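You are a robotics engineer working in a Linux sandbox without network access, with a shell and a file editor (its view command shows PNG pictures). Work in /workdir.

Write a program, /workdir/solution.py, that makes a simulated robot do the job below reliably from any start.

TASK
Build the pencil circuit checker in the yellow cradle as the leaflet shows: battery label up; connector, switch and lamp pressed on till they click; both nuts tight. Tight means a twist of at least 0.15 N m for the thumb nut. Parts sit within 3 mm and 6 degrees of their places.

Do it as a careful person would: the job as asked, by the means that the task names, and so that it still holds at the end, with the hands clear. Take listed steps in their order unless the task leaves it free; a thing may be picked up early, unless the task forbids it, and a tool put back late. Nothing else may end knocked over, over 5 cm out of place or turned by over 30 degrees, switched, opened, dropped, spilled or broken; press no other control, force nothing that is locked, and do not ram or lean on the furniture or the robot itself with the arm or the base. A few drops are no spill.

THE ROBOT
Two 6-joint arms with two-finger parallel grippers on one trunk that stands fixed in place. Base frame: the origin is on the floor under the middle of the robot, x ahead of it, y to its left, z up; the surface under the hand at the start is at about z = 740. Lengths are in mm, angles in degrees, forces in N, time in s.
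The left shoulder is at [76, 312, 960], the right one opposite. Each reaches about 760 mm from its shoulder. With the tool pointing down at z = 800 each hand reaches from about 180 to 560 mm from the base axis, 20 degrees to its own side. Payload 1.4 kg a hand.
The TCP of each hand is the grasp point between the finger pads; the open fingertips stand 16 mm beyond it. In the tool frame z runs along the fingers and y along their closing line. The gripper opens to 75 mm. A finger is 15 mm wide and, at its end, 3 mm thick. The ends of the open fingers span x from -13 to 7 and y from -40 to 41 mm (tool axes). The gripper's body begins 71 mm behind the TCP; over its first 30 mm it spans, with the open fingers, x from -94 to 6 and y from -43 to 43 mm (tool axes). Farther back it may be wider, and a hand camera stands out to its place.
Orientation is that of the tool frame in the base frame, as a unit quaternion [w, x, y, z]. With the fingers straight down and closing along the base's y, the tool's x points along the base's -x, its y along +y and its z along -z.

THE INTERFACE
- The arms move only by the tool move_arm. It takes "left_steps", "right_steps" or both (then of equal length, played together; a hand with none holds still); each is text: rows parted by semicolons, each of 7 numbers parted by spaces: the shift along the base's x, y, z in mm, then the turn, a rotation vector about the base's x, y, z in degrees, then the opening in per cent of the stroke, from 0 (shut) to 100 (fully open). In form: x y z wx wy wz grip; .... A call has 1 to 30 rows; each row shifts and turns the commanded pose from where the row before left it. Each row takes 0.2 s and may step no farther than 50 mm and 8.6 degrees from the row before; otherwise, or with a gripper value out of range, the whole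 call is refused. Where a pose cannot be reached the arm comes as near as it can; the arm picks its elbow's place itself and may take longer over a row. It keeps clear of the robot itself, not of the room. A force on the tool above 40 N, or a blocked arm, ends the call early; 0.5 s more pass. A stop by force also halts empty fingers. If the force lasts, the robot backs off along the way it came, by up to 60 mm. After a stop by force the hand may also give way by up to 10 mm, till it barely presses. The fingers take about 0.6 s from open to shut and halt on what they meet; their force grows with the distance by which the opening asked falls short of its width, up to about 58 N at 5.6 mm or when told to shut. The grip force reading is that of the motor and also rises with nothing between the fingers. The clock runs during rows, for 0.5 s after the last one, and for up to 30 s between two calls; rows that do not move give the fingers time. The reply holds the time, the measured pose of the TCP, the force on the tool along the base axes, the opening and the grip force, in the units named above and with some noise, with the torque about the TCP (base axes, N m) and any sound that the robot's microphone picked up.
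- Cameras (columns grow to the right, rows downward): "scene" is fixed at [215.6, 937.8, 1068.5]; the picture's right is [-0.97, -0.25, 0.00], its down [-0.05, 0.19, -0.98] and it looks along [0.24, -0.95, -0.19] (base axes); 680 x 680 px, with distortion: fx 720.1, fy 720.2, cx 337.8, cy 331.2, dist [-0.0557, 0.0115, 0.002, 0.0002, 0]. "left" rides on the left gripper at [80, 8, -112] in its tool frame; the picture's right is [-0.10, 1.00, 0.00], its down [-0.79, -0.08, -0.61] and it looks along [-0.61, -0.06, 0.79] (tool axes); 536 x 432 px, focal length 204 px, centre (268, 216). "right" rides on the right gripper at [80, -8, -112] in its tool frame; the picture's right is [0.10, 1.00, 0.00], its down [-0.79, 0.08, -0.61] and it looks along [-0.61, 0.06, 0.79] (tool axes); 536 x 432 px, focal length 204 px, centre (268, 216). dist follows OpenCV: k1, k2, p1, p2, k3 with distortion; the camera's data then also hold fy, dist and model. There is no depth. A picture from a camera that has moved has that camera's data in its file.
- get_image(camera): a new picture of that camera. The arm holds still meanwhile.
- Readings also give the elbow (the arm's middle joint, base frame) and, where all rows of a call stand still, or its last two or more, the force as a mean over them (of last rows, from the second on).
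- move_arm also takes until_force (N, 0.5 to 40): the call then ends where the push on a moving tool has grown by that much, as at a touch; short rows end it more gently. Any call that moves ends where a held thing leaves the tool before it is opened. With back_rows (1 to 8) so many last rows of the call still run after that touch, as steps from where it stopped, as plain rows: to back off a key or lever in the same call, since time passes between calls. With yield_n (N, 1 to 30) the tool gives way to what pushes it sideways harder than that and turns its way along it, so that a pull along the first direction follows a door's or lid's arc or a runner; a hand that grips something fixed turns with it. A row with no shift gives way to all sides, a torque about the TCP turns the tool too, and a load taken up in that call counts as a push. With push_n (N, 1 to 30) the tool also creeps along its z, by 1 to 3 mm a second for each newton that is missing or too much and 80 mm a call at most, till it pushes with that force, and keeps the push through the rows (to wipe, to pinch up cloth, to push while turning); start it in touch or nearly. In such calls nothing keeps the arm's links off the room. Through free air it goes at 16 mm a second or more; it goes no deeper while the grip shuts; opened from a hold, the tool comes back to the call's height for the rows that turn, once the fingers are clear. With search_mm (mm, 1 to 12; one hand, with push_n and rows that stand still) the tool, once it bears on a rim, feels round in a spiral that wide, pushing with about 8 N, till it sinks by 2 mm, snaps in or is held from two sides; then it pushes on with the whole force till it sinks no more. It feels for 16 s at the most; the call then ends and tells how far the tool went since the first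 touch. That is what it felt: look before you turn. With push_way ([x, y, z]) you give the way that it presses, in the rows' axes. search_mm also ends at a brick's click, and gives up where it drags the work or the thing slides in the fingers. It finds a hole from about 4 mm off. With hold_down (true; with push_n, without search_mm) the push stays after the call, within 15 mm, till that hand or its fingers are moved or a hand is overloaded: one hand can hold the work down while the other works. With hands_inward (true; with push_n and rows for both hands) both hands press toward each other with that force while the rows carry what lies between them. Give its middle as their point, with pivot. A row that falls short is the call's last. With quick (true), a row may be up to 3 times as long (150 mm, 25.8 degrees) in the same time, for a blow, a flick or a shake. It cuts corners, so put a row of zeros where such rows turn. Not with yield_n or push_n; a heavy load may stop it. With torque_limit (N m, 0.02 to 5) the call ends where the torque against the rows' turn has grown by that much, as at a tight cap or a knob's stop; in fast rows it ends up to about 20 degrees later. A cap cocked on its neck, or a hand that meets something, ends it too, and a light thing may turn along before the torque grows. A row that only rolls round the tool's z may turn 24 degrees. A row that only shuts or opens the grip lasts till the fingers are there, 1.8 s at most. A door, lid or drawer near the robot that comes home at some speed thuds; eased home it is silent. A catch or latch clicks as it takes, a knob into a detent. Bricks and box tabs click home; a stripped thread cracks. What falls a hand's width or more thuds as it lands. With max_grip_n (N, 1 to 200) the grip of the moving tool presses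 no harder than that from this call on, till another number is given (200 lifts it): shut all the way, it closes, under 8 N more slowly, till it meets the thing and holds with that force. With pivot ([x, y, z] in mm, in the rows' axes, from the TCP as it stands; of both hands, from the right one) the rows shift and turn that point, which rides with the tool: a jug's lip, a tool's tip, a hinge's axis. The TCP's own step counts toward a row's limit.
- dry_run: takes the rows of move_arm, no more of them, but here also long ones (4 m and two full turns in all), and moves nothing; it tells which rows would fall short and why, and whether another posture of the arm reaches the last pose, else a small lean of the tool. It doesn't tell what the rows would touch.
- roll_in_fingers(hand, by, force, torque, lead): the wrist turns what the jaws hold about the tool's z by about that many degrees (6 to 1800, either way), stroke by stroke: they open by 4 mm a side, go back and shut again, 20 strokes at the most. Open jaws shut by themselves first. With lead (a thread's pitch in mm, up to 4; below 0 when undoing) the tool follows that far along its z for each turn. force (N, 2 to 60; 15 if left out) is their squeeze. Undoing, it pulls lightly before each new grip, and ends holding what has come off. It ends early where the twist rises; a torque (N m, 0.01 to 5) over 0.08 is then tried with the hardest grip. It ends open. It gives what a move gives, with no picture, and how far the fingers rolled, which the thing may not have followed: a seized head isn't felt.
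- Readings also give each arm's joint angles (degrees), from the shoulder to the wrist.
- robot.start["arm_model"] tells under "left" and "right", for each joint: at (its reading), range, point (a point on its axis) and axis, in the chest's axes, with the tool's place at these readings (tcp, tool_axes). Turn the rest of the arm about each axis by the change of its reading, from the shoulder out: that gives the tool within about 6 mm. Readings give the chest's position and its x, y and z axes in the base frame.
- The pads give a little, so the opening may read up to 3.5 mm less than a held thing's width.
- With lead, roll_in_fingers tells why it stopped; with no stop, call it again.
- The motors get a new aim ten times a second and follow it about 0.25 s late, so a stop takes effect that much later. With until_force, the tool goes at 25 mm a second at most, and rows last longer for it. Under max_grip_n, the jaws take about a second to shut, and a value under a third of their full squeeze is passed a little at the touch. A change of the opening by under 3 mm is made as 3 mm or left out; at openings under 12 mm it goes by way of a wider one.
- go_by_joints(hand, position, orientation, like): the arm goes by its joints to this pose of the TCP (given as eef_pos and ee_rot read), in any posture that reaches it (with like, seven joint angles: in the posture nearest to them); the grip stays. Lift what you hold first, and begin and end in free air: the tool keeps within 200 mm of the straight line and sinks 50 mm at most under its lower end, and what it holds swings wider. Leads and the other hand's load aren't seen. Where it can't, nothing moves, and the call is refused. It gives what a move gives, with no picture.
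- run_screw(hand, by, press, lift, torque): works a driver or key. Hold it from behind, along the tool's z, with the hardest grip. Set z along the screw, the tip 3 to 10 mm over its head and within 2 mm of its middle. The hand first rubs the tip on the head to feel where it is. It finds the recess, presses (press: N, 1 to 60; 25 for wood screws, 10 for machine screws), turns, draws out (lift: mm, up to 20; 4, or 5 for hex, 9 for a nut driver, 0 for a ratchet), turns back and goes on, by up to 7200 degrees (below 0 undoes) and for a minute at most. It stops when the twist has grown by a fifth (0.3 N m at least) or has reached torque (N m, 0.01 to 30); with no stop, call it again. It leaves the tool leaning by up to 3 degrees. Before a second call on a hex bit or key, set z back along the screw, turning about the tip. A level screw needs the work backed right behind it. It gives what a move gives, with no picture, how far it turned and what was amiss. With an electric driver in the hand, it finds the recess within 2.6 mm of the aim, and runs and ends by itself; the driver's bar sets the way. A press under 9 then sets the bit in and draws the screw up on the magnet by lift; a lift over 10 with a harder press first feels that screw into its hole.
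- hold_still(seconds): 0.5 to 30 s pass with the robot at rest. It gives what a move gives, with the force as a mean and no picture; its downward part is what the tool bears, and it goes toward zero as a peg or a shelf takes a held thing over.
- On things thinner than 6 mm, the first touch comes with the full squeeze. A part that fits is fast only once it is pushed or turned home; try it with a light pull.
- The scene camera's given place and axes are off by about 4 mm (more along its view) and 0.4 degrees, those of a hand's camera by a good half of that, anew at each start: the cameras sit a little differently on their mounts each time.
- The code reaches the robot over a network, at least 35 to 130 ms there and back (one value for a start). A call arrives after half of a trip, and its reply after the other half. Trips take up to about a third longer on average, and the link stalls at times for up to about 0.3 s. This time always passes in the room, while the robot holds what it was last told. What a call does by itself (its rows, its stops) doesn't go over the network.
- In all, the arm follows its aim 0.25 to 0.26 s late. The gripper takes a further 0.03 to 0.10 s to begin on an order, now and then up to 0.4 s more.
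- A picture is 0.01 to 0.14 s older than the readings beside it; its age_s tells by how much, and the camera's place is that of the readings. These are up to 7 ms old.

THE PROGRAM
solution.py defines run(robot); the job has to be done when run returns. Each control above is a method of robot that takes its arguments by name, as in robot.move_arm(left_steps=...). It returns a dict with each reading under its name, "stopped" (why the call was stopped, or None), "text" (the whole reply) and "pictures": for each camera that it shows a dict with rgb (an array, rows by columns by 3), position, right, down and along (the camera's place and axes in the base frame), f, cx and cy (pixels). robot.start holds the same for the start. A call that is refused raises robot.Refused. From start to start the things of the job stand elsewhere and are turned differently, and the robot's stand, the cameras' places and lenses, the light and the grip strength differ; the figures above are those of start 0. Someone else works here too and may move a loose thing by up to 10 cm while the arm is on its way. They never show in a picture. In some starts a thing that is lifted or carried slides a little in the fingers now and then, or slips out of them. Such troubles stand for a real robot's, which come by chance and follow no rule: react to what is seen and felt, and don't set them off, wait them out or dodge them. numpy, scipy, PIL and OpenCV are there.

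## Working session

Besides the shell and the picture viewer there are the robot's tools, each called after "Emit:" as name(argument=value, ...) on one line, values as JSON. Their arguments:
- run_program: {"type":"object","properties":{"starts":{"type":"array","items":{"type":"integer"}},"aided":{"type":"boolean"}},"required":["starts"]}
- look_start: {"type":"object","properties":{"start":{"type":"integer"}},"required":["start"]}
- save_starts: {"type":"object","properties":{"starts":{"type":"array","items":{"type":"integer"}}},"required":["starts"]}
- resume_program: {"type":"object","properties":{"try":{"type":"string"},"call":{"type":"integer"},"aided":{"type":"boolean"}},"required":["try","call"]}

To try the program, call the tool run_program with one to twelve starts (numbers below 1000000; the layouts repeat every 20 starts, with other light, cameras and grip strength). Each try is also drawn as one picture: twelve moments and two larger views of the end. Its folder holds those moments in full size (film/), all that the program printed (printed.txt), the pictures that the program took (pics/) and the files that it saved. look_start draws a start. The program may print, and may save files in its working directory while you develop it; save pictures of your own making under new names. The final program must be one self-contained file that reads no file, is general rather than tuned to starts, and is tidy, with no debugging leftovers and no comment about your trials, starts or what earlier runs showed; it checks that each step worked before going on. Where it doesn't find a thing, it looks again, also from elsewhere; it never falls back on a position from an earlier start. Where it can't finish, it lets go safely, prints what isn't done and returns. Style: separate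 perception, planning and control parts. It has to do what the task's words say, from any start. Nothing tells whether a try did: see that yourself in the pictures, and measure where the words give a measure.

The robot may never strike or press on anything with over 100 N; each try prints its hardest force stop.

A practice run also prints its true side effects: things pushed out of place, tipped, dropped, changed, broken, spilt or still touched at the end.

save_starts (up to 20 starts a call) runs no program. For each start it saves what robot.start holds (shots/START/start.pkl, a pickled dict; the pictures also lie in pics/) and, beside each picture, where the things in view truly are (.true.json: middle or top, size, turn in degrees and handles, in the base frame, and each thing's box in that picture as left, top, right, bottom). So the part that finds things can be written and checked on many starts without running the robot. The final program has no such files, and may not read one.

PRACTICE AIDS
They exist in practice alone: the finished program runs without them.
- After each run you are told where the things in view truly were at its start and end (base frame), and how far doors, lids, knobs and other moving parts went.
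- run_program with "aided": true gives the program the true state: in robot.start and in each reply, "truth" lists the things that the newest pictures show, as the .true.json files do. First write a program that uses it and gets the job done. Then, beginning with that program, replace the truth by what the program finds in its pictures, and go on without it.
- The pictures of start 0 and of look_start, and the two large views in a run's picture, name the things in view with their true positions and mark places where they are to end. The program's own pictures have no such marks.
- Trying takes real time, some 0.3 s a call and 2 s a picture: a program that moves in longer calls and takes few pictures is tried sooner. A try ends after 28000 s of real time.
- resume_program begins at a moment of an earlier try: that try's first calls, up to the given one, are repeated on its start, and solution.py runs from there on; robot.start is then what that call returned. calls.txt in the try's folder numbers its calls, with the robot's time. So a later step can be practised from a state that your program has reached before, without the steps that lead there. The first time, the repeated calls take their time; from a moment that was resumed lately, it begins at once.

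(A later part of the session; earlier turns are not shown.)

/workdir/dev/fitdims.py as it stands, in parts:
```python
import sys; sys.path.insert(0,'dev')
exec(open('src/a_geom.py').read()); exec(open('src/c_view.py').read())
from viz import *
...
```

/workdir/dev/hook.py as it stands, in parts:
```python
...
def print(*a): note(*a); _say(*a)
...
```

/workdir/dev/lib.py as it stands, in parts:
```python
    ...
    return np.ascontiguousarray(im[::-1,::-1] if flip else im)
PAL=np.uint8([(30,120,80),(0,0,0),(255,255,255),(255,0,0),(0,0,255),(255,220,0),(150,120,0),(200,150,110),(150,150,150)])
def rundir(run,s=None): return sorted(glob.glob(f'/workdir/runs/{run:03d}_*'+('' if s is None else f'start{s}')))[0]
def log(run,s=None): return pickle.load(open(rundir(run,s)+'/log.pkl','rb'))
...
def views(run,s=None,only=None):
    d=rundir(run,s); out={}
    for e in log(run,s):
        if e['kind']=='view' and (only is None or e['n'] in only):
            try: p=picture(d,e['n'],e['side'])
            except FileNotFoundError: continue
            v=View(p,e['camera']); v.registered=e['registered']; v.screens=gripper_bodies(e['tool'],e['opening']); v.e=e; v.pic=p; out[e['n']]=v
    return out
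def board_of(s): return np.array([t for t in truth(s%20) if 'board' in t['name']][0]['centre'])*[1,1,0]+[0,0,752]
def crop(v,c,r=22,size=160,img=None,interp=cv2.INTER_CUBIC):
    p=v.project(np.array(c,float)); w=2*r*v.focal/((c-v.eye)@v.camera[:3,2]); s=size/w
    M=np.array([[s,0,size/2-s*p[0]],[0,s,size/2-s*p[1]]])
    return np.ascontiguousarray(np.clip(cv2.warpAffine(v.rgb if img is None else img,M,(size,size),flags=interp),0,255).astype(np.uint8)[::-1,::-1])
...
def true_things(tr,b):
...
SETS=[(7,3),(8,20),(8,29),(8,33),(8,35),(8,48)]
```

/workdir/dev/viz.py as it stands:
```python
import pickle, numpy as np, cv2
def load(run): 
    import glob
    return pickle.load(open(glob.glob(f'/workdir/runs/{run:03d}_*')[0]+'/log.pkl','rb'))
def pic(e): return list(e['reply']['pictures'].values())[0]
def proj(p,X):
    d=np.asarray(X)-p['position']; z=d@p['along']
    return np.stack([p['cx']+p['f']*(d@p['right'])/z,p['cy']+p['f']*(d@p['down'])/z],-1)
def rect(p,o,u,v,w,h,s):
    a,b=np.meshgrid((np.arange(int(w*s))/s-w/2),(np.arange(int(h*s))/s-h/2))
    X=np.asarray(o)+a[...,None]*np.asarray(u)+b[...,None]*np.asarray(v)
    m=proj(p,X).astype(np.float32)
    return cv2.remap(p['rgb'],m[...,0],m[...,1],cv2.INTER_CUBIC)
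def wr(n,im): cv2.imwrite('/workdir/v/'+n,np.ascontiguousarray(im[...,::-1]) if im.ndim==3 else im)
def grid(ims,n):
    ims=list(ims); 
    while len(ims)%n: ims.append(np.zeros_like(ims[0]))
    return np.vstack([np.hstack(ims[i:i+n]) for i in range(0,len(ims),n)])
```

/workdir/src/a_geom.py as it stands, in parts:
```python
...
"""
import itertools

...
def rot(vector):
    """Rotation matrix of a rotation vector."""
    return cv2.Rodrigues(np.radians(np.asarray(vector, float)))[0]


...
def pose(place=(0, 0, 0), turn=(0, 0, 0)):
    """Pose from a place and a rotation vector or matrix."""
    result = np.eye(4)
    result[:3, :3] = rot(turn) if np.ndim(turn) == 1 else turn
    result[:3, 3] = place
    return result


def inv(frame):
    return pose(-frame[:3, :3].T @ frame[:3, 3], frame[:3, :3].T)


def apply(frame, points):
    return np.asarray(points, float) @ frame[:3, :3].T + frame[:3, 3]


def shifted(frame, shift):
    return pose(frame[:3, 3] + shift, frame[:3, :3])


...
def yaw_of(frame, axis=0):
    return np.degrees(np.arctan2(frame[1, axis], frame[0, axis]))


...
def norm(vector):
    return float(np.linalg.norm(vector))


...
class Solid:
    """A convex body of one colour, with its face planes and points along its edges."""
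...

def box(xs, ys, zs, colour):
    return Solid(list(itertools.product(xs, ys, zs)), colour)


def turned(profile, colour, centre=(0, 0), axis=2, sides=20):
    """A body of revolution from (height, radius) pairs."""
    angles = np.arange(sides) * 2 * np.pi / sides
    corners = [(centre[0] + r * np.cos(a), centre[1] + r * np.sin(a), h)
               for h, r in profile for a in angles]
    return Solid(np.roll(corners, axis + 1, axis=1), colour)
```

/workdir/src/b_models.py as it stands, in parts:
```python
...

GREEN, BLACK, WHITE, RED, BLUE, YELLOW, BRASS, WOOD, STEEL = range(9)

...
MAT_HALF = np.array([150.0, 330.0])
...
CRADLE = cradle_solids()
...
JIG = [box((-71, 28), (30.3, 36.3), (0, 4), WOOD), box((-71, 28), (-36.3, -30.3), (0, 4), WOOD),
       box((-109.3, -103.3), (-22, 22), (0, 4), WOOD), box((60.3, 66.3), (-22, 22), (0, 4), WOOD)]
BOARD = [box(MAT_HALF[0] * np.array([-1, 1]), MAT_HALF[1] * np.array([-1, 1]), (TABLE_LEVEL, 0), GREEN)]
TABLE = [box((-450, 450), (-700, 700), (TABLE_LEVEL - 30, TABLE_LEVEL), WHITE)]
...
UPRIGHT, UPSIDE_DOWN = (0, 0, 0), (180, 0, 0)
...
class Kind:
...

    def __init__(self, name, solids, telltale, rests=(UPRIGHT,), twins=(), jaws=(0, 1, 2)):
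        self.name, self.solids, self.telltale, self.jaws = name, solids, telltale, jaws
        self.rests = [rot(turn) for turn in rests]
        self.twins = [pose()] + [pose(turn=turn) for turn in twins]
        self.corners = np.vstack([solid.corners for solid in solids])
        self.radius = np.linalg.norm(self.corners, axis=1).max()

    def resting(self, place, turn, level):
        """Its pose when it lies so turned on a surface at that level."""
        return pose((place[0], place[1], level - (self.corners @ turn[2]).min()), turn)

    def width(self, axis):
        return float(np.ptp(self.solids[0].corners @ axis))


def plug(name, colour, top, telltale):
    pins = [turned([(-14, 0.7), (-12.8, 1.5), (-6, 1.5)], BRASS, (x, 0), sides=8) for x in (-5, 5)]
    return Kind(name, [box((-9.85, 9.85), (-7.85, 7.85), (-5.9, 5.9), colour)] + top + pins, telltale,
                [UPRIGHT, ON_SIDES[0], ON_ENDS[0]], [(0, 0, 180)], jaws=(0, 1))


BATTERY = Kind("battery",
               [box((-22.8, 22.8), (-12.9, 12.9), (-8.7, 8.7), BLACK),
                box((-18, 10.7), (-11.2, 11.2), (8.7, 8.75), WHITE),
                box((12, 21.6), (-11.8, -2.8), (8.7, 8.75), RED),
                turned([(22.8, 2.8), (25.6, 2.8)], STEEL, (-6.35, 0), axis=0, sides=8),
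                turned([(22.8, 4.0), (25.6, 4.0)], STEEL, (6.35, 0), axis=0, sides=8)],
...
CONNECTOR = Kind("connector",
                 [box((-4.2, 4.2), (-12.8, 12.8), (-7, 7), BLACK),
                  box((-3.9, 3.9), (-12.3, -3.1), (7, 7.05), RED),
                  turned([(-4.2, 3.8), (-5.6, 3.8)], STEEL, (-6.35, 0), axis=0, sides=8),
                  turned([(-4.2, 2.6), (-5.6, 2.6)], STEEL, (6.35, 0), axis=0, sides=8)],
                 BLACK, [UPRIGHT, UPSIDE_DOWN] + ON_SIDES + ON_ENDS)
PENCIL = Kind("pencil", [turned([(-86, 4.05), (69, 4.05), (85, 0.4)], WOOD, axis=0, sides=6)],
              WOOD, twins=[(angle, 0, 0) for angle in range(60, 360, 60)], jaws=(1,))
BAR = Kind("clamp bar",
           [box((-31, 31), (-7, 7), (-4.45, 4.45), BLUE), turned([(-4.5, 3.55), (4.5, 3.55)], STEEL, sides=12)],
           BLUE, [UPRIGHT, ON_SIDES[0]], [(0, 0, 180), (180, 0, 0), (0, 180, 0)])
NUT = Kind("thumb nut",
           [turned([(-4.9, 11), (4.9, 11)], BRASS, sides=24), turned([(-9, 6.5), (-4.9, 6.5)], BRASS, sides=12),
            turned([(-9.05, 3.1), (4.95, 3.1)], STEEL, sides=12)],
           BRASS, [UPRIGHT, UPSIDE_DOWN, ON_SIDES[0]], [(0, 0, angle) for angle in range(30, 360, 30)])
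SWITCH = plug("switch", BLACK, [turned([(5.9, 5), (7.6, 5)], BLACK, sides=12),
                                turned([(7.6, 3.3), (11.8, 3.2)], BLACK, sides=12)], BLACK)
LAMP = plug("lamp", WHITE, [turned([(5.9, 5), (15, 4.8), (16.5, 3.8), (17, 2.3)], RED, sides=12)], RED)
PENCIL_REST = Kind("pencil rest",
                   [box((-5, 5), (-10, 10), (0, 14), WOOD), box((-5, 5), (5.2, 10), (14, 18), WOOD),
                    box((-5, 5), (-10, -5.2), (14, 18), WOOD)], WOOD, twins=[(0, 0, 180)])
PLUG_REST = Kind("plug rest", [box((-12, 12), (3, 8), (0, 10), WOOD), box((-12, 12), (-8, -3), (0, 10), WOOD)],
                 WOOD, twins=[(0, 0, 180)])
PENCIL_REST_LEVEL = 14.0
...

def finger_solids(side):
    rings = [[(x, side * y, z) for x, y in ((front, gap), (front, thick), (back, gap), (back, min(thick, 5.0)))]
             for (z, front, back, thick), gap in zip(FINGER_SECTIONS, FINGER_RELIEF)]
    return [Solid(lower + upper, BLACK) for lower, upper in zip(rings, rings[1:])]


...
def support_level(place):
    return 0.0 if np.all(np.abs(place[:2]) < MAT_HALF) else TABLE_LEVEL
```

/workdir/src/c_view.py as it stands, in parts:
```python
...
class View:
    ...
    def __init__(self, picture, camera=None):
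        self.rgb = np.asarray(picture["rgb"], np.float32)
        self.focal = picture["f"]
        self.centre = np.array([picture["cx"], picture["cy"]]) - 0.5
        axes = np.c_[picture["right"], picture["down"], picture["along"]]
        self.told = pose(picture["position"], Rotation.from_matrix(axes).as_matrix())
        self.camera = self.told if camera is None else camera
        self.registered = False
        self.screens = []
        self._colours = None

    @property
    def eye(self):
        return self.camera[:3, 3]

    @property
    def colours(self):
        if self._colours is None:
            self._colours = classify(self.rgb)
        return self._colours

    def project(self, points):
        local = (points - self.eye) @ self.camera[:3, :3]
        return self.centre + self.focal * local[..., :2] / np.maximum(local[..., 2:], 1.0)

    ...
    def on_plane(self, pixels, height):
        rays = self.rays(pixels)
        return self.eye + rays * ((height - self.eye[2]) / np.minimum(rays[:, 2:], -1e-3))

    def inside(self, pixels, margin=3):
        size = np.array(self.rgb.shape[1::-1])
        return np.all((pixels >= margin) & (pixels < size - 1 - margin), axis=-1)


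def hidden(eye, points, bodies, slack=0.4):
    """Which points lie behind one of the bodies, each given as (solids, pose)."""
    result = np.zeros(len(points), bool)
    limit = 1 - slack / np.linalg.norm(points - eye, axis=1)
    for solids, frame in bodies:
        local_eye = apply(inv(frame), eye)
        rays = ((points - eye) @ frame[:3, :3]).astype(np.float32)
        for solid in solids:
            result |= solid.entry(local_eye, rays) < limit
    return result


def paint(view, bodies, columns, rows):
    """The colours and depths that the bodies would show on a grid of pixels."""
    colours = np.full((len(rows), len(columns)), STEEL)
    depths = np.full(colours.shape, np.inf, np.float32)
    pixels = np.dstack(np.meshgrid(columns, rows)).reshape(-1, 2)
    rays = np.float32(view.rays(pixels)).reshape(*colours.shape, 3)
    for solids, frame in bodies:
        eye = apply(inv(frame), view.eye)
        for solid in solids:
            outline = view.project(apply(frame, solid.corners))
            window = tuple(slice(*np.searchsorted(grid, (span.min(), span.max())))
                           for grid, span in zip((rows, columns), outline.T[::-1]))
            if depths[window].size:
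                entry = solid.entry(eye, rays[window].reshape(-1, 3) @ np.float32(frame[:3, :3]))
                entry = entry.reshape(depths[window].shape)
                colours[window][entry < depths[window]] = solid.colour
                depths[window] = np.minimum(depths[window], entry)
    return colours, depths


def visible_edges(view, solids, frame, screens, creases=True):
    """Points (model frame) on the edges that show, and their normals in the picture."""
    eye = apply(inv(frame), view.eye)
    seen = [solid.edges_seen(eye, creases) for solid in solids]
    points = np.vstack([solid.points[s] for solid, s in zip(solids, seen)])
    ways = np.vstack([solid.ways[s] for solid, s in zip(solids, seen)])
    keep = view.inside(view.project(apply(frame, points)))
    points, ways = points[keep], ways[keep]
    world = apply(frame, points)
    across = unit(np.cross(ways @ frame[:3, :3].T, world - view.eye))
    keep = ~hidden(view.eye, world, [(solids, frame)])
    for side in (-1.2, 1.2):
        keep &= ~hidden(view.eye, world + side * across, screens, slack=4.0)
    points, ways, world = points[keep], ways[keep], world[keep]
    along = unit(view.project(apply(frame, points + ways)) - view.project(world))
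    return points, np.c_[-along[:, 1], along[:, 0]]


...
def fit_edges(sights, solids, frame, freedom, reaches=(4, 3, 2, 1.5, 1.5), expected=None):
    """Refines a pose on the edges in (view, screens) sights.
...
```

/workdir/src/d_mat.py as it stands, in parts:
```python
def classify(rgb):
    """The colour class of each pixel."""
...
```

View /workdir/v/a.png

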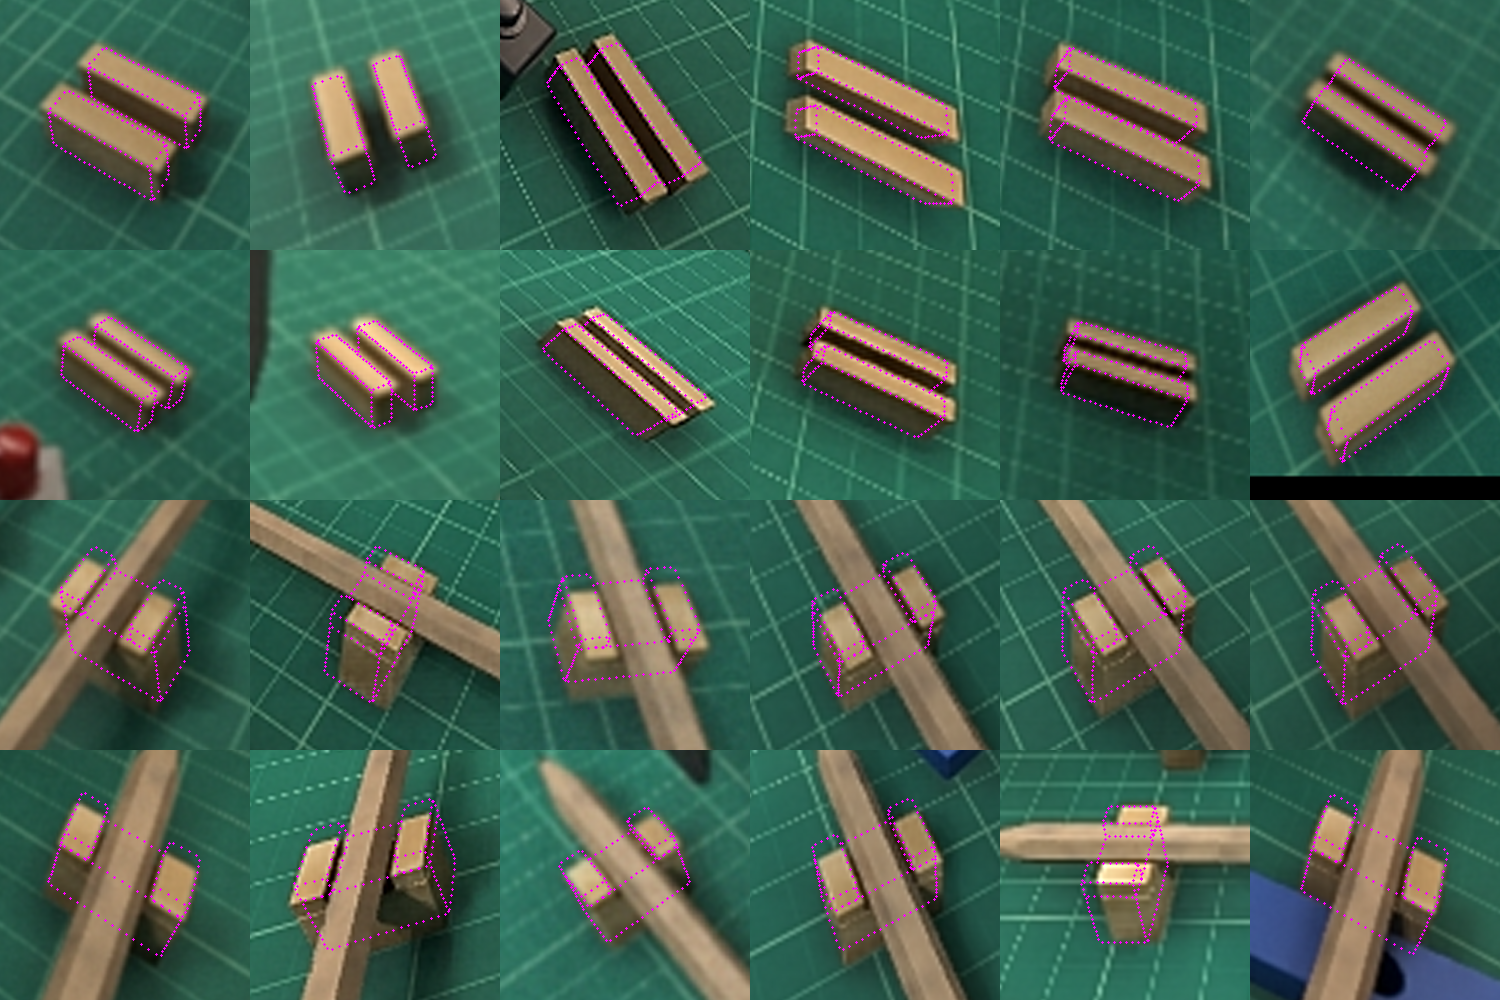

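```bash
cd /workdir && python3 - <<'E'
s=open('src/b_models.py').read()
s=s.replace("GREEN, BLACK, WHITE, RED, BLUE, YELLOW, BRASS, WOOD, STEEL = range(9)","GREEN, BLACK, WHITE, RED, BLUE, YELLOW, WOOD, GREY = range(8)")
s=s.replace("(-6, 1.5)], BRASS","(-6, 1.5)], STEEL").replace("BRASS","YELLOW")
s=s.replace("[box((-12, 12), (3, 8), (0, 10), WOOD), box((-12, 12), (-8, -3), (0, 10), WOOD)]","[box((-13, 13), (2.6, 8), (0, 10), WOOD), box((-13, 13), (-8, -2.6), (0, 10), WOOD)]")
a=s.index("    def __init__(self, name, solids, telltale"); b=s.index("    def resting(")
s=s[:a]+'''    def __init__(self, name, solids, telltale, rests=(UPRIGHT,), twins=(), jaws=(0, 1, 2)):
        self.name, self.solids, self.telltale, self.jaws = name, solids, telltale, jaws
        self.twins = [pose()] + [pose(turn=turn) for turn in twins]
        self.corners = np.vstack([solid.corners for solid in solids])
        self.radius = np.linalg.norm(self.corners, axis=1).max()
        self.lies = []
        for rest, yaw in itertools.product(rests, range(0, 360, 15)):
            turn = rot((0, 0, yaw)) @ rot(rest)
            if all(self.angle_between(turn, other) > 10 for other in self.lies):
                self.lies.append(turn)

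    def nearest_twin(self, frame, other):
        """The pose that is equivalent to frame and turned most like the other."""
        return frame @ max(self.twins, key=lambda twin: np.sum(frame[:3, :3] @ twin[:3, :3] * other[:3, :3]))

    def angle_between(self, turn, other):
        likeness = max(np.sum(turn[:3, :3] @ twin[:3, :3] * other[:3, :3]) for twin in self.twins)
        return np.degrees(np.arccos(np.clip((likeness - 1) / 2, -1, 1)))

'''+s[b:]
s=s.replace("for angle in range(30, 360, 30)])","for angle in range(15, 360, 15)])")
s=s.replace('''def plug(name''','''class Thing:
    def __init__(self, kind, frame):
        self.kind, self.frame = kind, frame

    @property
    def place(self):
        return self.frame[:3, 3]

    @property
    def body(self):
        return self.kind.solids, self.frame


def plug(name''')
s=s.replace('''def finger_solids''','''CAMERA_BODY = [Solid(apply(pose((80, 0, -112), (0, -37.7, 0)), list(itertools.product((-22, 22), (-30, 30), (-26, 2)))),
                     BLACK)]

# The robot's platform, shoulders and trunk, in its base frame.
TORSO = [box((-300, 176), (-425, 425), (700, 828), GREY, spacing=50),
         turned([(828, 125), (1400, 125)], GREY, sides=10, spacing=50)]
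TORSO += [turned([(828, 70), (1010, 70)], GREY, (60, y), sides=10, spacing=50) for y in (-300, 300)]


def finger_solids''').replace("]\n\n\nCAMERA_BODY","]\nCAMERA_BODY")
open('src/b_models.py','w').write(s)
s=open('src/a_geom.py').read()
s=s.replace('''def box(xs, ys, zs, colour):
    return Solid(list(itertools.product(xs, ys, zs)), colour)''','''def box(xs, ys, zs, colour, spacing=1.2):
    return Solid(list(itertools.product(xs, ys, zs)), colour, spacing)''').replace("axis=2, sides=20):","axis=2, sides=20, spacing=1.2):").replace("axis + 1, axis=1), colour)","axis + 1, axis=1), colour, spacing)")
open('src/a_geom.py','w').write(s)
E
sed -i 's/STEEL/GREY/g' src/*.py dev/lib.py; sed -i 's/(150,120,0),//' dev/lib.py
cat > src/e_find.py <<'E'

# ======================================================================================
# Perception: finding the parts
# ======================================================================================

# How often, in per cent, a surface of each colour (rows) is classed as each colour (columns).
# Grey surfaces are bare metal, holes and whatever else may look like anything.
CONFUSION = np.array([[92, 4, 1, 0.3, 0.3, 0.3, 1, 1],
                      [12, 66, 2, 2, 0.5, 0.5, 1, 16],
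                      [4, 4, 71, 1, 0.3, 0.3, 2, 17],
                      [1, 3, 3, 86, 0.3, 0.3, 6, 1],
                      [4, 3, 0.5, 0.3, 91, 0.3, 0.3, 0.5],
                      [3, 4, 1, 1, 0.3, 82, 8, 0.5],
                      [7, 6, 4, 0.5, 0.3, 2, 75, 5],
                      [12.5] * 8])
LIKELIHOOD = np.log(np.float32(CONFUSION))
CONTRAST = (CONFUSION[:, None] / 100 * (LIKELIHOOD[:, None] - LIKELIHOOD)).sum(2)

SLIDING = np.diag([3.0, 3, 0, 0, 0, 12])[:, [0, 1, 5]]
TUMBLING = np.diag([3.0, 3, 3, 12, 12, 12])


def pixel_grid(view, thing, most):
    """At most about so many pixels, as columns and rows, over where a thing would show."""
    outline = view.project(apply(thing.frame, thing.kind.corners))
    low, high = np.clip([outline.min(0), outline.max(0) + 1], 0, view.rgb.shape[1::-1]).astype(int)
    stride = int(np.sqrt(np.prod(high - low) / most)) + 1
    return np.arange(low[0], high[0], stride), np.arange(low[1], high[1], stride), stride


def weigh(thing, views, bodies):
    """How much likelier the views are with the thing among the bodies, and how much if it were there."""
    gain = due = 0.0
    for view in views:
        columns, rows, stride = pixel_grid(view, thing, 120 * thing.kind.radius)
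        if len(columns) and len(rows):
            colours, depths = paint(view, [thing.body], columns, rows)
            others, behind = paint(view, bodies, columns, rows)
            shown = (depths < behind + 1) & ~view.covered[np.ix_(rows, columns)]
            seen = view.colours[np.ix_(rows, columns)]
            gain += stride ** 2 * (LIKELIHOOD[colours, seen] - LIKELIHOOD[others, seen])[shown].sum()
            due += stride ** 2 * CONTRAST[colours, others][shown].sum()
    return gain, due


def patches(view, mask, level):
    """The patches of a mask that are as large as a part might be, as points at that level."""
    count, labels = cv2.connectedComponents(cv2.dilate(np.uint8(mask), np.ones((5, 5))))
    pixels = np.argwhere(mask)[:, ::-1]
    for label in range(1, count):
        points = view.on_plane(pixels[labels[mask] == label], level)
        middle = points.mean(0)
        area = len(points) * ((middle - view.eye) @ view.camera[:3, 2] / view.focal) ** 2
        if len(points) > 12 and 30 < area < 6000 and np.all(np.abs(middle[:2]) < MAT_HALF + 130):
            yield points


def pencil_poses(points, level):
    """Poses of a pencil along the straightest run of the points, flush with either end of it."""
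    angles = np.radians(np.arange(180))
    offsets = points[:, :2] @ [np.cos(angles), np.sin(angles)]
    on_line = max((np.abs(offsets - offset) < 4.5 for offset in offsets[::len(points) // 12]),
                  key=lambda near: near.sum(0).max())
    points = points[on_line[:, on_line.sum(0).argmax()]]
    middle = points.mean(0)
    way = np.linalg.svd(points - middle, full_matrices=False)[2][0]
    first, last = np.quantile((points - middle) @ way, (0.005, 0.995))
    if last - first < 45:
        return []
    return [PENCIL.resting(middle + along * way, rot((0, 0, np.degrees(np.arctan2(way[1], way[0])) + flip)), level)
            for along in (first + 83, last - 83) for flip in (0, 180)]


def guess_things(view, kinds, bodies, levels):
    """Things that might explain the patches of colour that the bodies leave unexplained."""
    height, width = view.colours.shape
    expected, behind = paint(view, bodies, np.arange(width), np.arange(height))
    gains = (LIKELIHOOD[:, view.colours] - LIKELIHOOD[expected, view.colours]) * ~view.covered
    shifts = np.array(list(itertools.product(range(-7, 8), repeat=2)))

    def slide(thing):
        columns, rows, stride = pixel_grid(view, thing, 50 * thing.kind.radius)
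        colours, depths = paint(view, [thing.body], columns, rows)
        row, column = np.nonzero(depths < behind[np.ix_(rows, columns)] + 15)
        reach = shifts * max(1, round(min(thing.kind.radius, 30) * view.focal / depths.min(initial=1e6) / 12))
        cells = (colours[row, column] * height + rows[row]) * width + columns[column]
        gain = gains.take(cells[:, None] + reach @ (1, width), mode="clip").sum(0) * stride ** 2
        place = view.on_plane(view.project(thing.place) + reach[[gain.argmax()]], thing.place[2])[0]
        return gain.max(), Thing(thing.kind, pose(place, thing.frame[:3, :3]))

    guesses = []
    for kind in kinds:
        known = cv2.dilate(np.uint8((expected == kind.telltale) | (expected == GREY)), np.ones((3, 3))) > 0
        mask = np.uint8((view.colours == kind.telltale) & ~known & ~view.covered)
        mask = cv2.morphologyEx(mask, cv2.MORPH_OPEN, np.ones((3, 3))) > 0
        for level in sorted({*levels, PENCIL_REST_LEVEL} if kind is PENCIL else levels):
            for points in patches(view, mask, level + (4 if kind is PENCIL else 8)):
                if kind is PENCIL:
                    frames = pencil_poses(points, level)
                else:
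                    pixel = view.project(points).mean(0, keepdims=True)
                    floors = {support_level(points.mean(0) * scale) + level for scale in (0.92, 1.12)}
                    frames = [kind.resting((0, 0), turn, floor) for turn in kind.lies for floor in floors]
                    frames = [shifted(frame, view.on_plane(pixel, mark[2])[0] - mark)
                              for frame in frames for mark in [apply(frame, kind.mark)]]
                tried = sorted((slide(Thing(kind, frame)) for frame in frames), key=lambda guess: -guess[0])
                guesses += [guess for guess in tried[:12] if guess[0] > max(60, 0.85 * tried[0][0])]
    return guesses


def best_views(thing, views, most):
    """The nearest of the views in which the gripper leaves most of the thing to be seen."""
    def worth(view):
        pixels = view.project(apply(thing.frame, thing.kind.solids[0].points[::5]))
        column, row = pixels[view.inside(pixels)].astype(int).T
        return (np.sum(~view.covered[row, column]) / len(pixels)) ** 2 / norm(thing.place - view.eye)

    return sorted(filter(worth, views), key=worth)[-most:]


def refine(thing, views, bodies, freedom=SLIDING, **options):
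    """The thing fitted to the edges in the views, and the share of its edges that they bear out."""
    sights = [(view, view.screens + bodies) for view in views]
    frame, support = fit_edges(sights, thing.kind.solids, thing.frame, freedom, **options)
    return Thing(thing.kind, frame), support


def find_things(views, kinds, bodies, levels=(0.0,)):
    """The things of these kinds that the views show beside the bodies, with their merit, best first."""
    guesses = [guess for view in views for guess in guess_things(view, kinds, bodies, levels)]
    guesses = [thing for _, thing in sorted(guesses, key=lambda guess: -guess[0])]
    found = []
    while guesses:
        leader = guesses[0]
        rivals = [thing for thing in guesses if thing.kind.telltale == leader.kind.telltale
                  and norm(thing.place - leader.place) < 24]
        guesses = [thing for thing in guesses if thing not in rivals]
        known, sights = bodies + [thing.body for _, thing in found], best_views(leader, views, 3)
        gain, due = weigh(leader, sights[-2:], known)
        if gain < 0.1 * due + 30:
            continue
        rivals.sort(key=lambda thing: -weigh(thing, sights, known)[0])
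        fits = [refine(thing, sights, known) for thing in rivals[:6]]
        fits = [(thing, support, *weigh(thing, sights, known)) for thing, support in fits]
        thing, support, gain, due = max(fits, key=lambda fit: fit[2] * (1 + fit[1]))
        if gain > 0.5 * (due + 100):
            found.append((gain / (due + 100) + support, thing))
    return sorted(found, key=lambda entry: -entry[0])

E
python3 - <<'E'
s=open('/workdir/src/b_models.py').read()
s=s.replace("        self.lies = []\n","        self.mark = next(solid for solid in solids if solid.colour == telltale).corners.mean(0)\n        self.lies = []\n")
open('/workdir/src/b_models.py','w').write(s)
s=open('/workdir/src/c_view.py').read()
s=s.replace("        self._colours = None\n","")
s=s.replace('''    @property
    def colours(self):
        if self._colours is None:
            self._colours = classify(self.rgb)
        return self._colours
''','''    @functools.cached_property
    def colours(self):
        return classify(self.rgb)

    @functools.cached_property
    def covered(self):
        """The pixels that the gripper hides."""
        mask = np.zeros(self.rgb.shape[:2], np.uint8)
        for solids, frame in self.screens:
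            for solid in solids:
                cv2.fillConvexPoly(mask, cv2.convexHull(np.int32(self.project(apply(frame, solid.corners)))), 1)
        return cv2.dilate(mask, np.ones((7, 7))) > 0
''')
s=s.replace('''    for solids, frame in bodies:
        eye = apply(inv(frame), view.eye)
        for solid in solids:
            outline = view.project(apply(frame, solid.corners))
            window = tuple(slice(*np.searchsorted(grid, (span.min(), span.max())))
                           for grid, span in zip((rows, columns), outline.T[::-1]))
            if depths[window].size:
                entry = solid.entry(eye, rays[window].reshape(-1, 3) @ np.float32(frame[:3, :3]))
                entry = entry.reshape(depths[window].shape)
                colours[window][entry < depths[window]] = solid.colour
                depths[window] = np.minimum(depths[window], entry)
''','''    for solid, frame, low, high in solids_over(view, bodies, pixels):
        window = slice(*np.searchsorted(rows, (low[1], high[1]))), slice(*np.searchsorted(columns, (low[0], high[0])))
        entry = solid.entry(apply(inv(frame), view.eye), rays[window].reshape(-1, 3) @ np.float32(frame[:3, :3]))
        entry = entry.reshape(depths[window].shape)
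        colours[window][entry < depths[window]] = solid.colour
        depths[window] = np.minimum(depths[window], entry)
''')
a=s.index("def hidden("); b=s.index("def paint(")
s=s[:a]+'''def solids_over(view, bodies, pixels):
    """Of bodies given as (solids, pose), the solids that may show at the pixels, with their bounds."""
    first, last = pixels.min(0, initial=10 ** 6), pixels.max(0, initial=-10 ** 6)
    for solids, frame in bodies:
        outlines = view.project(apply(frame, np.vstack([solid.corners for solid in solids])))
        starts = np.cumsum([0] + [len(solid.corners) for solid in solids[:-1]])
        lows, highs = np.minimum.reduceat(outlines, starts), np.maximum.reduceat(outlines, starts)
        for index in np.flatnonzero(np.all((lows <= last) & (highs >= first), axis=1)):
            yield solids[index], frame, lows[index], highs[index]


def hidden(view, points, bodies, slack=0.4):
    """Which points lie behind one of the bodies."""
    result = np.zeros(len(points), bool)
    rays = points - view.eye
    limit = 1 - slack / np.linalg.norm(rays, axis=1)
    for solid, frame, _, _ in solids_over(view, bodies, view.project(points)):
        result |= solid.entry(apply(inv(frame), view.eye), np.float32(rays @ frame[:3, :3])) < limit
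    return result


'''+s[b:]
s=s.replace("hidden(view.eye,","hidden(view,")
open('/workdir/src/c_view.py','w').write(s)
s=open('/workdir/src/a_geom.py').read()
s=s.replace("import itertools","import functools\nimport itertools")
open('/workdir/src/a_geom.py','w').write(s)
E
cat > dev/t8.py <<'E'
exec(open('dev/lib.py').read())
cv2.setNumThreads(1)
PARTS=[BATTERY,CONNECTOR,PENCIL,BAR,NUT,SWITCH,LAMP]
for run,s in SETS[int(sys.argv[1])::2]:
    allv=views(run,s); b=board_of(s)
    vs=[[v for n,v in allv.items() if n>4 and v.e['side']==sd][:k] for sd,k in (('left',3),('right',3))]; vs=vs[0]+vs[1]
    bodies=[(CRADLE+JIG+BOARD+TABLE,pose()),(TORSO,pose(-b))]
    t0=time.time(); f=find_things(vs,PARTS,bodies); t1=time.time()
    f+=find_things(vs,[PENCIL_REST,PLUG_REST],bodies+[t.body for _,t in f])
    print('start',s,'time %.1f %.1f'%(t1-t0,time.time()-t1))
    tr=true_things(list({(t['name'],tuple(t['centre'])):t for v in vs for t in v.e['truth']}.values()),b)
    good=[]
    for m,t in f:
        e=[(norm(fr[:3,3]-t.place),t.kind.angle_between(fr,t.frame)*(k is not NUT),i) for i,(k,fr) in enumerate(tr) if k is t.kind]
        if e and min(e)[0]<2 and min(e)[1]<5: good.append('%s %.2f'%(t.kind.name[:7],m)); tr.pop(min(e)[2])
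        elif 'rest' in t.kind.name: good.append('%s(%.0f,%.0f,%.0f)%.1f'%(t.kind.name[:3],*t.place[:2],yaw_of(t.frame),m))
        else: print('   ?',t.kind.name,'%.2f'%m,t.place,t.frame[2,:3],'%.0f'%yaw_of(t.frame),np.array(min(e)[:2]) if e else '')
    print('  ',', '.join(good)); print('   missed',[(k.name,fr[:3,3]) for k,fr in tr])
E
export OMP_NUM_THREADS=1; (python3 dev/t8.py 0 > /tmp/o0 2>&1 & python3 dev/t8.py 1 > /tmp/o1 2>&1; wait); cat /tmp/o0 /tmp/o1
```

```text
start 3 time 43.7 6.6
   ? connector 1.00 [ 176.04 -262.33   -4.95] [ 0.  0. -1.] 26 
   pencil 1.76, pencil 1.74, thumb n 1.69, clamp b 1.62, thumb n 1.61, lamp 1.50, clamp b 1.39, connect 1.26, plu(55,-250,90)1.8, plu(-45,-249,90)1.7, pen(-55,175,2)1.6, pen(-55,125,1)1.6, plu(41,404,134)1.5, pen(45,175,1)1.5, plu(-15,395,162)1.5, pen(45,125,-1)1.3
   missed [('battery', array([ 47.6, 255. ,   8.7])), ('battery', array([-13.39, 221.17,   8.7 ]))]
start 29 time 41.4 7.4
   ? clamp bar 1.44 [-168.48   39.06   -5.  ] [0. 1. 0.] 91 
   ? pencil 1.14 [-20.19 394.98   3.51] [0. 0. 1.] -162 
   ? pencil 0.76 [-16.54 397.19   3.51] [0. 0. 1.] 18 
   lamp 1.79, switch 1.74, thumb n 1.71, clamp b 1.67, pencil 1.65, pencil 1.63, thumb n 1.55, battery 1.48, connect 1.24, plu(-45,-250,89)1.8, plu(55,-249,90)1.8, pen(46,125,-1)1.7, pen(45,175,-0)1.6, plu(23,393,-1)1.5, pen(-55,125,1)1.5, pen(-55,175,1)1.5, plu(40,403,146)1.4, plu(-43,417,166)1.4, plu(45,454,104)1.2
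   missed []
start 35 time 46.2 8.8
   ? pencil 1.80 [  0.09 175.08  17.51] [0. 0. 1.] 0 [2.09 4.01]
   ? switch 1.65 [   3.87 -356.64   -4.15] [0. 1. 0.] -21 
   ? battery 1.54 [-223.37  -25.71    0.9 ] [ 0. -1.  0.] 90 
   ? lamp 1.13 [138.08 418.21   2.  ] [0. 0. 1.] 52 
   ? pencil 1.06 [-31.81 391.65   3.51] [0. 0. 1.] -164 [219.13 160.19]
   ? lamp 1.04 [211.04 483.45  -2.15] [-1.  0.  0.] -92 
   ? pencil 0.92 [-35.45 375.91  17.51] [0. 0. 1.] -164 [203.68 160.37]
   ? pencil 0.89 [ 259.97 -197.91    3.51] [0. 0. 1.] 137 [455.95 140.79]
   pencil 1.81, thumb n 1.80, lamp 1.75, clamp b 1.71, thumb n 1.64, battery 1.58, clamp b 1.47, connect 1.30, plu(-45,-249,90)1.9, plu(55,-249,90)1.8, pen(-55,125,1)1.7, pen(-55,175,1)1.7, pen(45,125,-1)1.7, pen(45,175,-0)1.6, plu(31,393,0)1.6, plu(-39,418,122)1.5, pen(38,396,32)1.4, plu(47,462,99)1.4
   missed [('pencil', array([ -2.  , 175.  ,  17.51]))]
start 20 time 37.4 6.6
   ? pencil 1.18 [-20.66 395.28   3.51] [0. 0. 1.] -158 
   ? pencil 0.92 [ 307.28 -123.72   17.51] [0. 0. 1.] 30 
   pencil 1.93, pencil 1.87, clamp b 1.66, thumb n 1.65, lamp 1.62, battery 1.59, clamp b 1.51, switch 1.40, connect 1.40, thumb n 1.33, plu(55,-249,90)1.8, plu(-45,-249,90)1.8, pen(-55,125,1)1.8, pen(45,175,-0)1.8, pen(-55,175,0)1.7, pen(45,125,-1)1.7, plu(-44,393,-1)1.6, plu(48,452,94)1.5, plu(14,393,0)1.5
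   missed []
start 33 time 44.3 10.0
   ? thumb nut 0.89 [ -48.03 -245.53   11.  ] [0. 1. 0.] -89 
   ? pencil 0.79 [-26.5  393.19   3.51] [0. 0. 1.] -159 
   ? pencil 0.76 [-34.9  373.9   17.51] [0. 0. 1.] -161 
   thumb n 1.93, pencil 1.83, pencil 1.82, lamp 1.81, thumb n 1.75, clamp b 1.59, battery 1.58, clamp b 1.41, connect 1.33, plu(55,-249,90)1.8, plu(-45,-249,90)1.7, pen(45,175,-0)1.7, pen(-55,125,0)1.7, pen(46,125,-1)1.7, pen(-55,175,1)1.7, plu(33,393,1)1.6, plu(39,401,119)1.4, plu(-37,413,148)1.4, plu(46,453,101)1.3, pen(296,-279,49)1.0
   missed [('switch', array([-109., -224.,   14.]))]
start 48 time 46.2 11.8
   ? pencil 1.23 [-19.82 397.47   3.51] [0. 0. 1.] 18 
   ? lamp 0.96 [ 155.31 -279.61    2.  ] [0. 0. 1.] 120 [26.22  0.32]
   ? pencil 0.95 [ 256.03 -231.12    3.51] [0. 0. 1.] 136 
   ? lamp 0.87 [199.69 478.43  -2.15] [-1.  0.  0.] -50 [745.16  90.47]
   pencil 1.73, pencil 1.71, thumb n 1.59, clamp b 1.59, clamp b 1.55, battery 1.48, thumb n 1.36, switch 1.33, connect 1.26, plu(55,-249,90)1.7, plu(-45,-249,90)1.7, pen(-55,175,1)1.6, pen(-55,125,-0)1.6, plu(48,457,91)1.6, plu(40,403,114)1.5, plu(17,393,-1)1.5, plu(-41,419,167)1.4, pen(46,126,-2)1.4, pen(48,175,-5)1.0
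   missed [('lamp', array([ 138., -264.,   14.]))]
```

```bash
cd /workdir && python3 - <<'E'
exec(open('dev/lib.py').read())
ims=[]
for run,s,c in ((7,3,(176,-262,-5)),(8,29,(-168,39,-5)),(8,35,(-223,-25,0)),(8,33,(-109,-224,14)),(8,48,(138,-264,14)),(8,35,(4,-356,-4))):
    allv=views(run,s); b=board_of(s); print(s,b)
    vs=[[v for n,v in allv.items() if n>4 and v.e['side']==sd][:k] for sd,k in (('left',3),('right',3))]; vs=vs[0] if c[1]>-50 else vs[1]
    for v in vs:
        ims.append(np.vstack([crop(v,np.array(c),50,180),crop(v,np.array(c),50,180,img=PAL[v.colours]*(1-.4*v.covered[...,None])+60*v.covered[...,None],interp=0)]))
wr('a.png',grid(ims,9))
import cProfile,pstats
PARTS=[BATTERY,CONNECTOR,PENCIL,BAR,NUT,SWITCH,LAMP]
cProfile.run("find_things(vs,PARTS,[(CRADLE+JIG+BOARD+TABLE,pose()),(TORSO,pose(-b))])",'/tmp/p')
pstats.Stats('/tmp/p').strip_dirs().sort_stats('cumtime').print_stats(14)
E
```

```text
3 [475. -95. 752.]
29 [375.   5. 752.]
35 [425. -45. 752.]
33 [325.  55. 752.]
48 [375. -45. 752.]
35 [425. -45. 752.]
Thu Dec 24 09:19:45 2026    /tmp/p

         5102583 function calls in 28.764 seconds

   Ordered by: cumulative time
   List reduced from 243 to 14 due to restriction <14>

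   ncalls  tottime  percall  cumtime  percall filename:lineno(function)
        1    0.000    0.000   28.764   28.764 {built-in method builtins.exec}
        1    0.000    0.000   28.764   28.764 <string>:1(<module>)
        1    0.007    0.007   28.763   28.763 e_find.py:128(find_things)
        3    0.073    0.024   22.267    7.422 e_find.py:74(guess_things)
     5009    0.013    0.000   21.596    0.004 {built-in method builtins.sorted}
     5538    0.040    0.000   21.572    0.004 e_find.py:106(<genexpr>)
     5462    1.019    0.000   21.531    0.004 e_find.py:81(slide)
     5462   14.566    0.003   14.566    0.003 {method 'take' of 'numpy.ndarray' objects}
     6985    0.849    0.000    6.205    0.001 c_view.py:76(paint)
       75    0.001    0.000    4.309    0.057 e_find.py:121(refine)
       75    0.058    0.001    4.307    0.057 c_view.py:135(fit_edges)
    47046    0.649    0.000    3.113    0.000 c_view.py:55(solids_over)
      815    0.117    0.000    3.013    0.004 c_view.py:91(visible_edges)
     2445    0.141    0.000    2.435    0.001 c_view.py:66(hidden)
```

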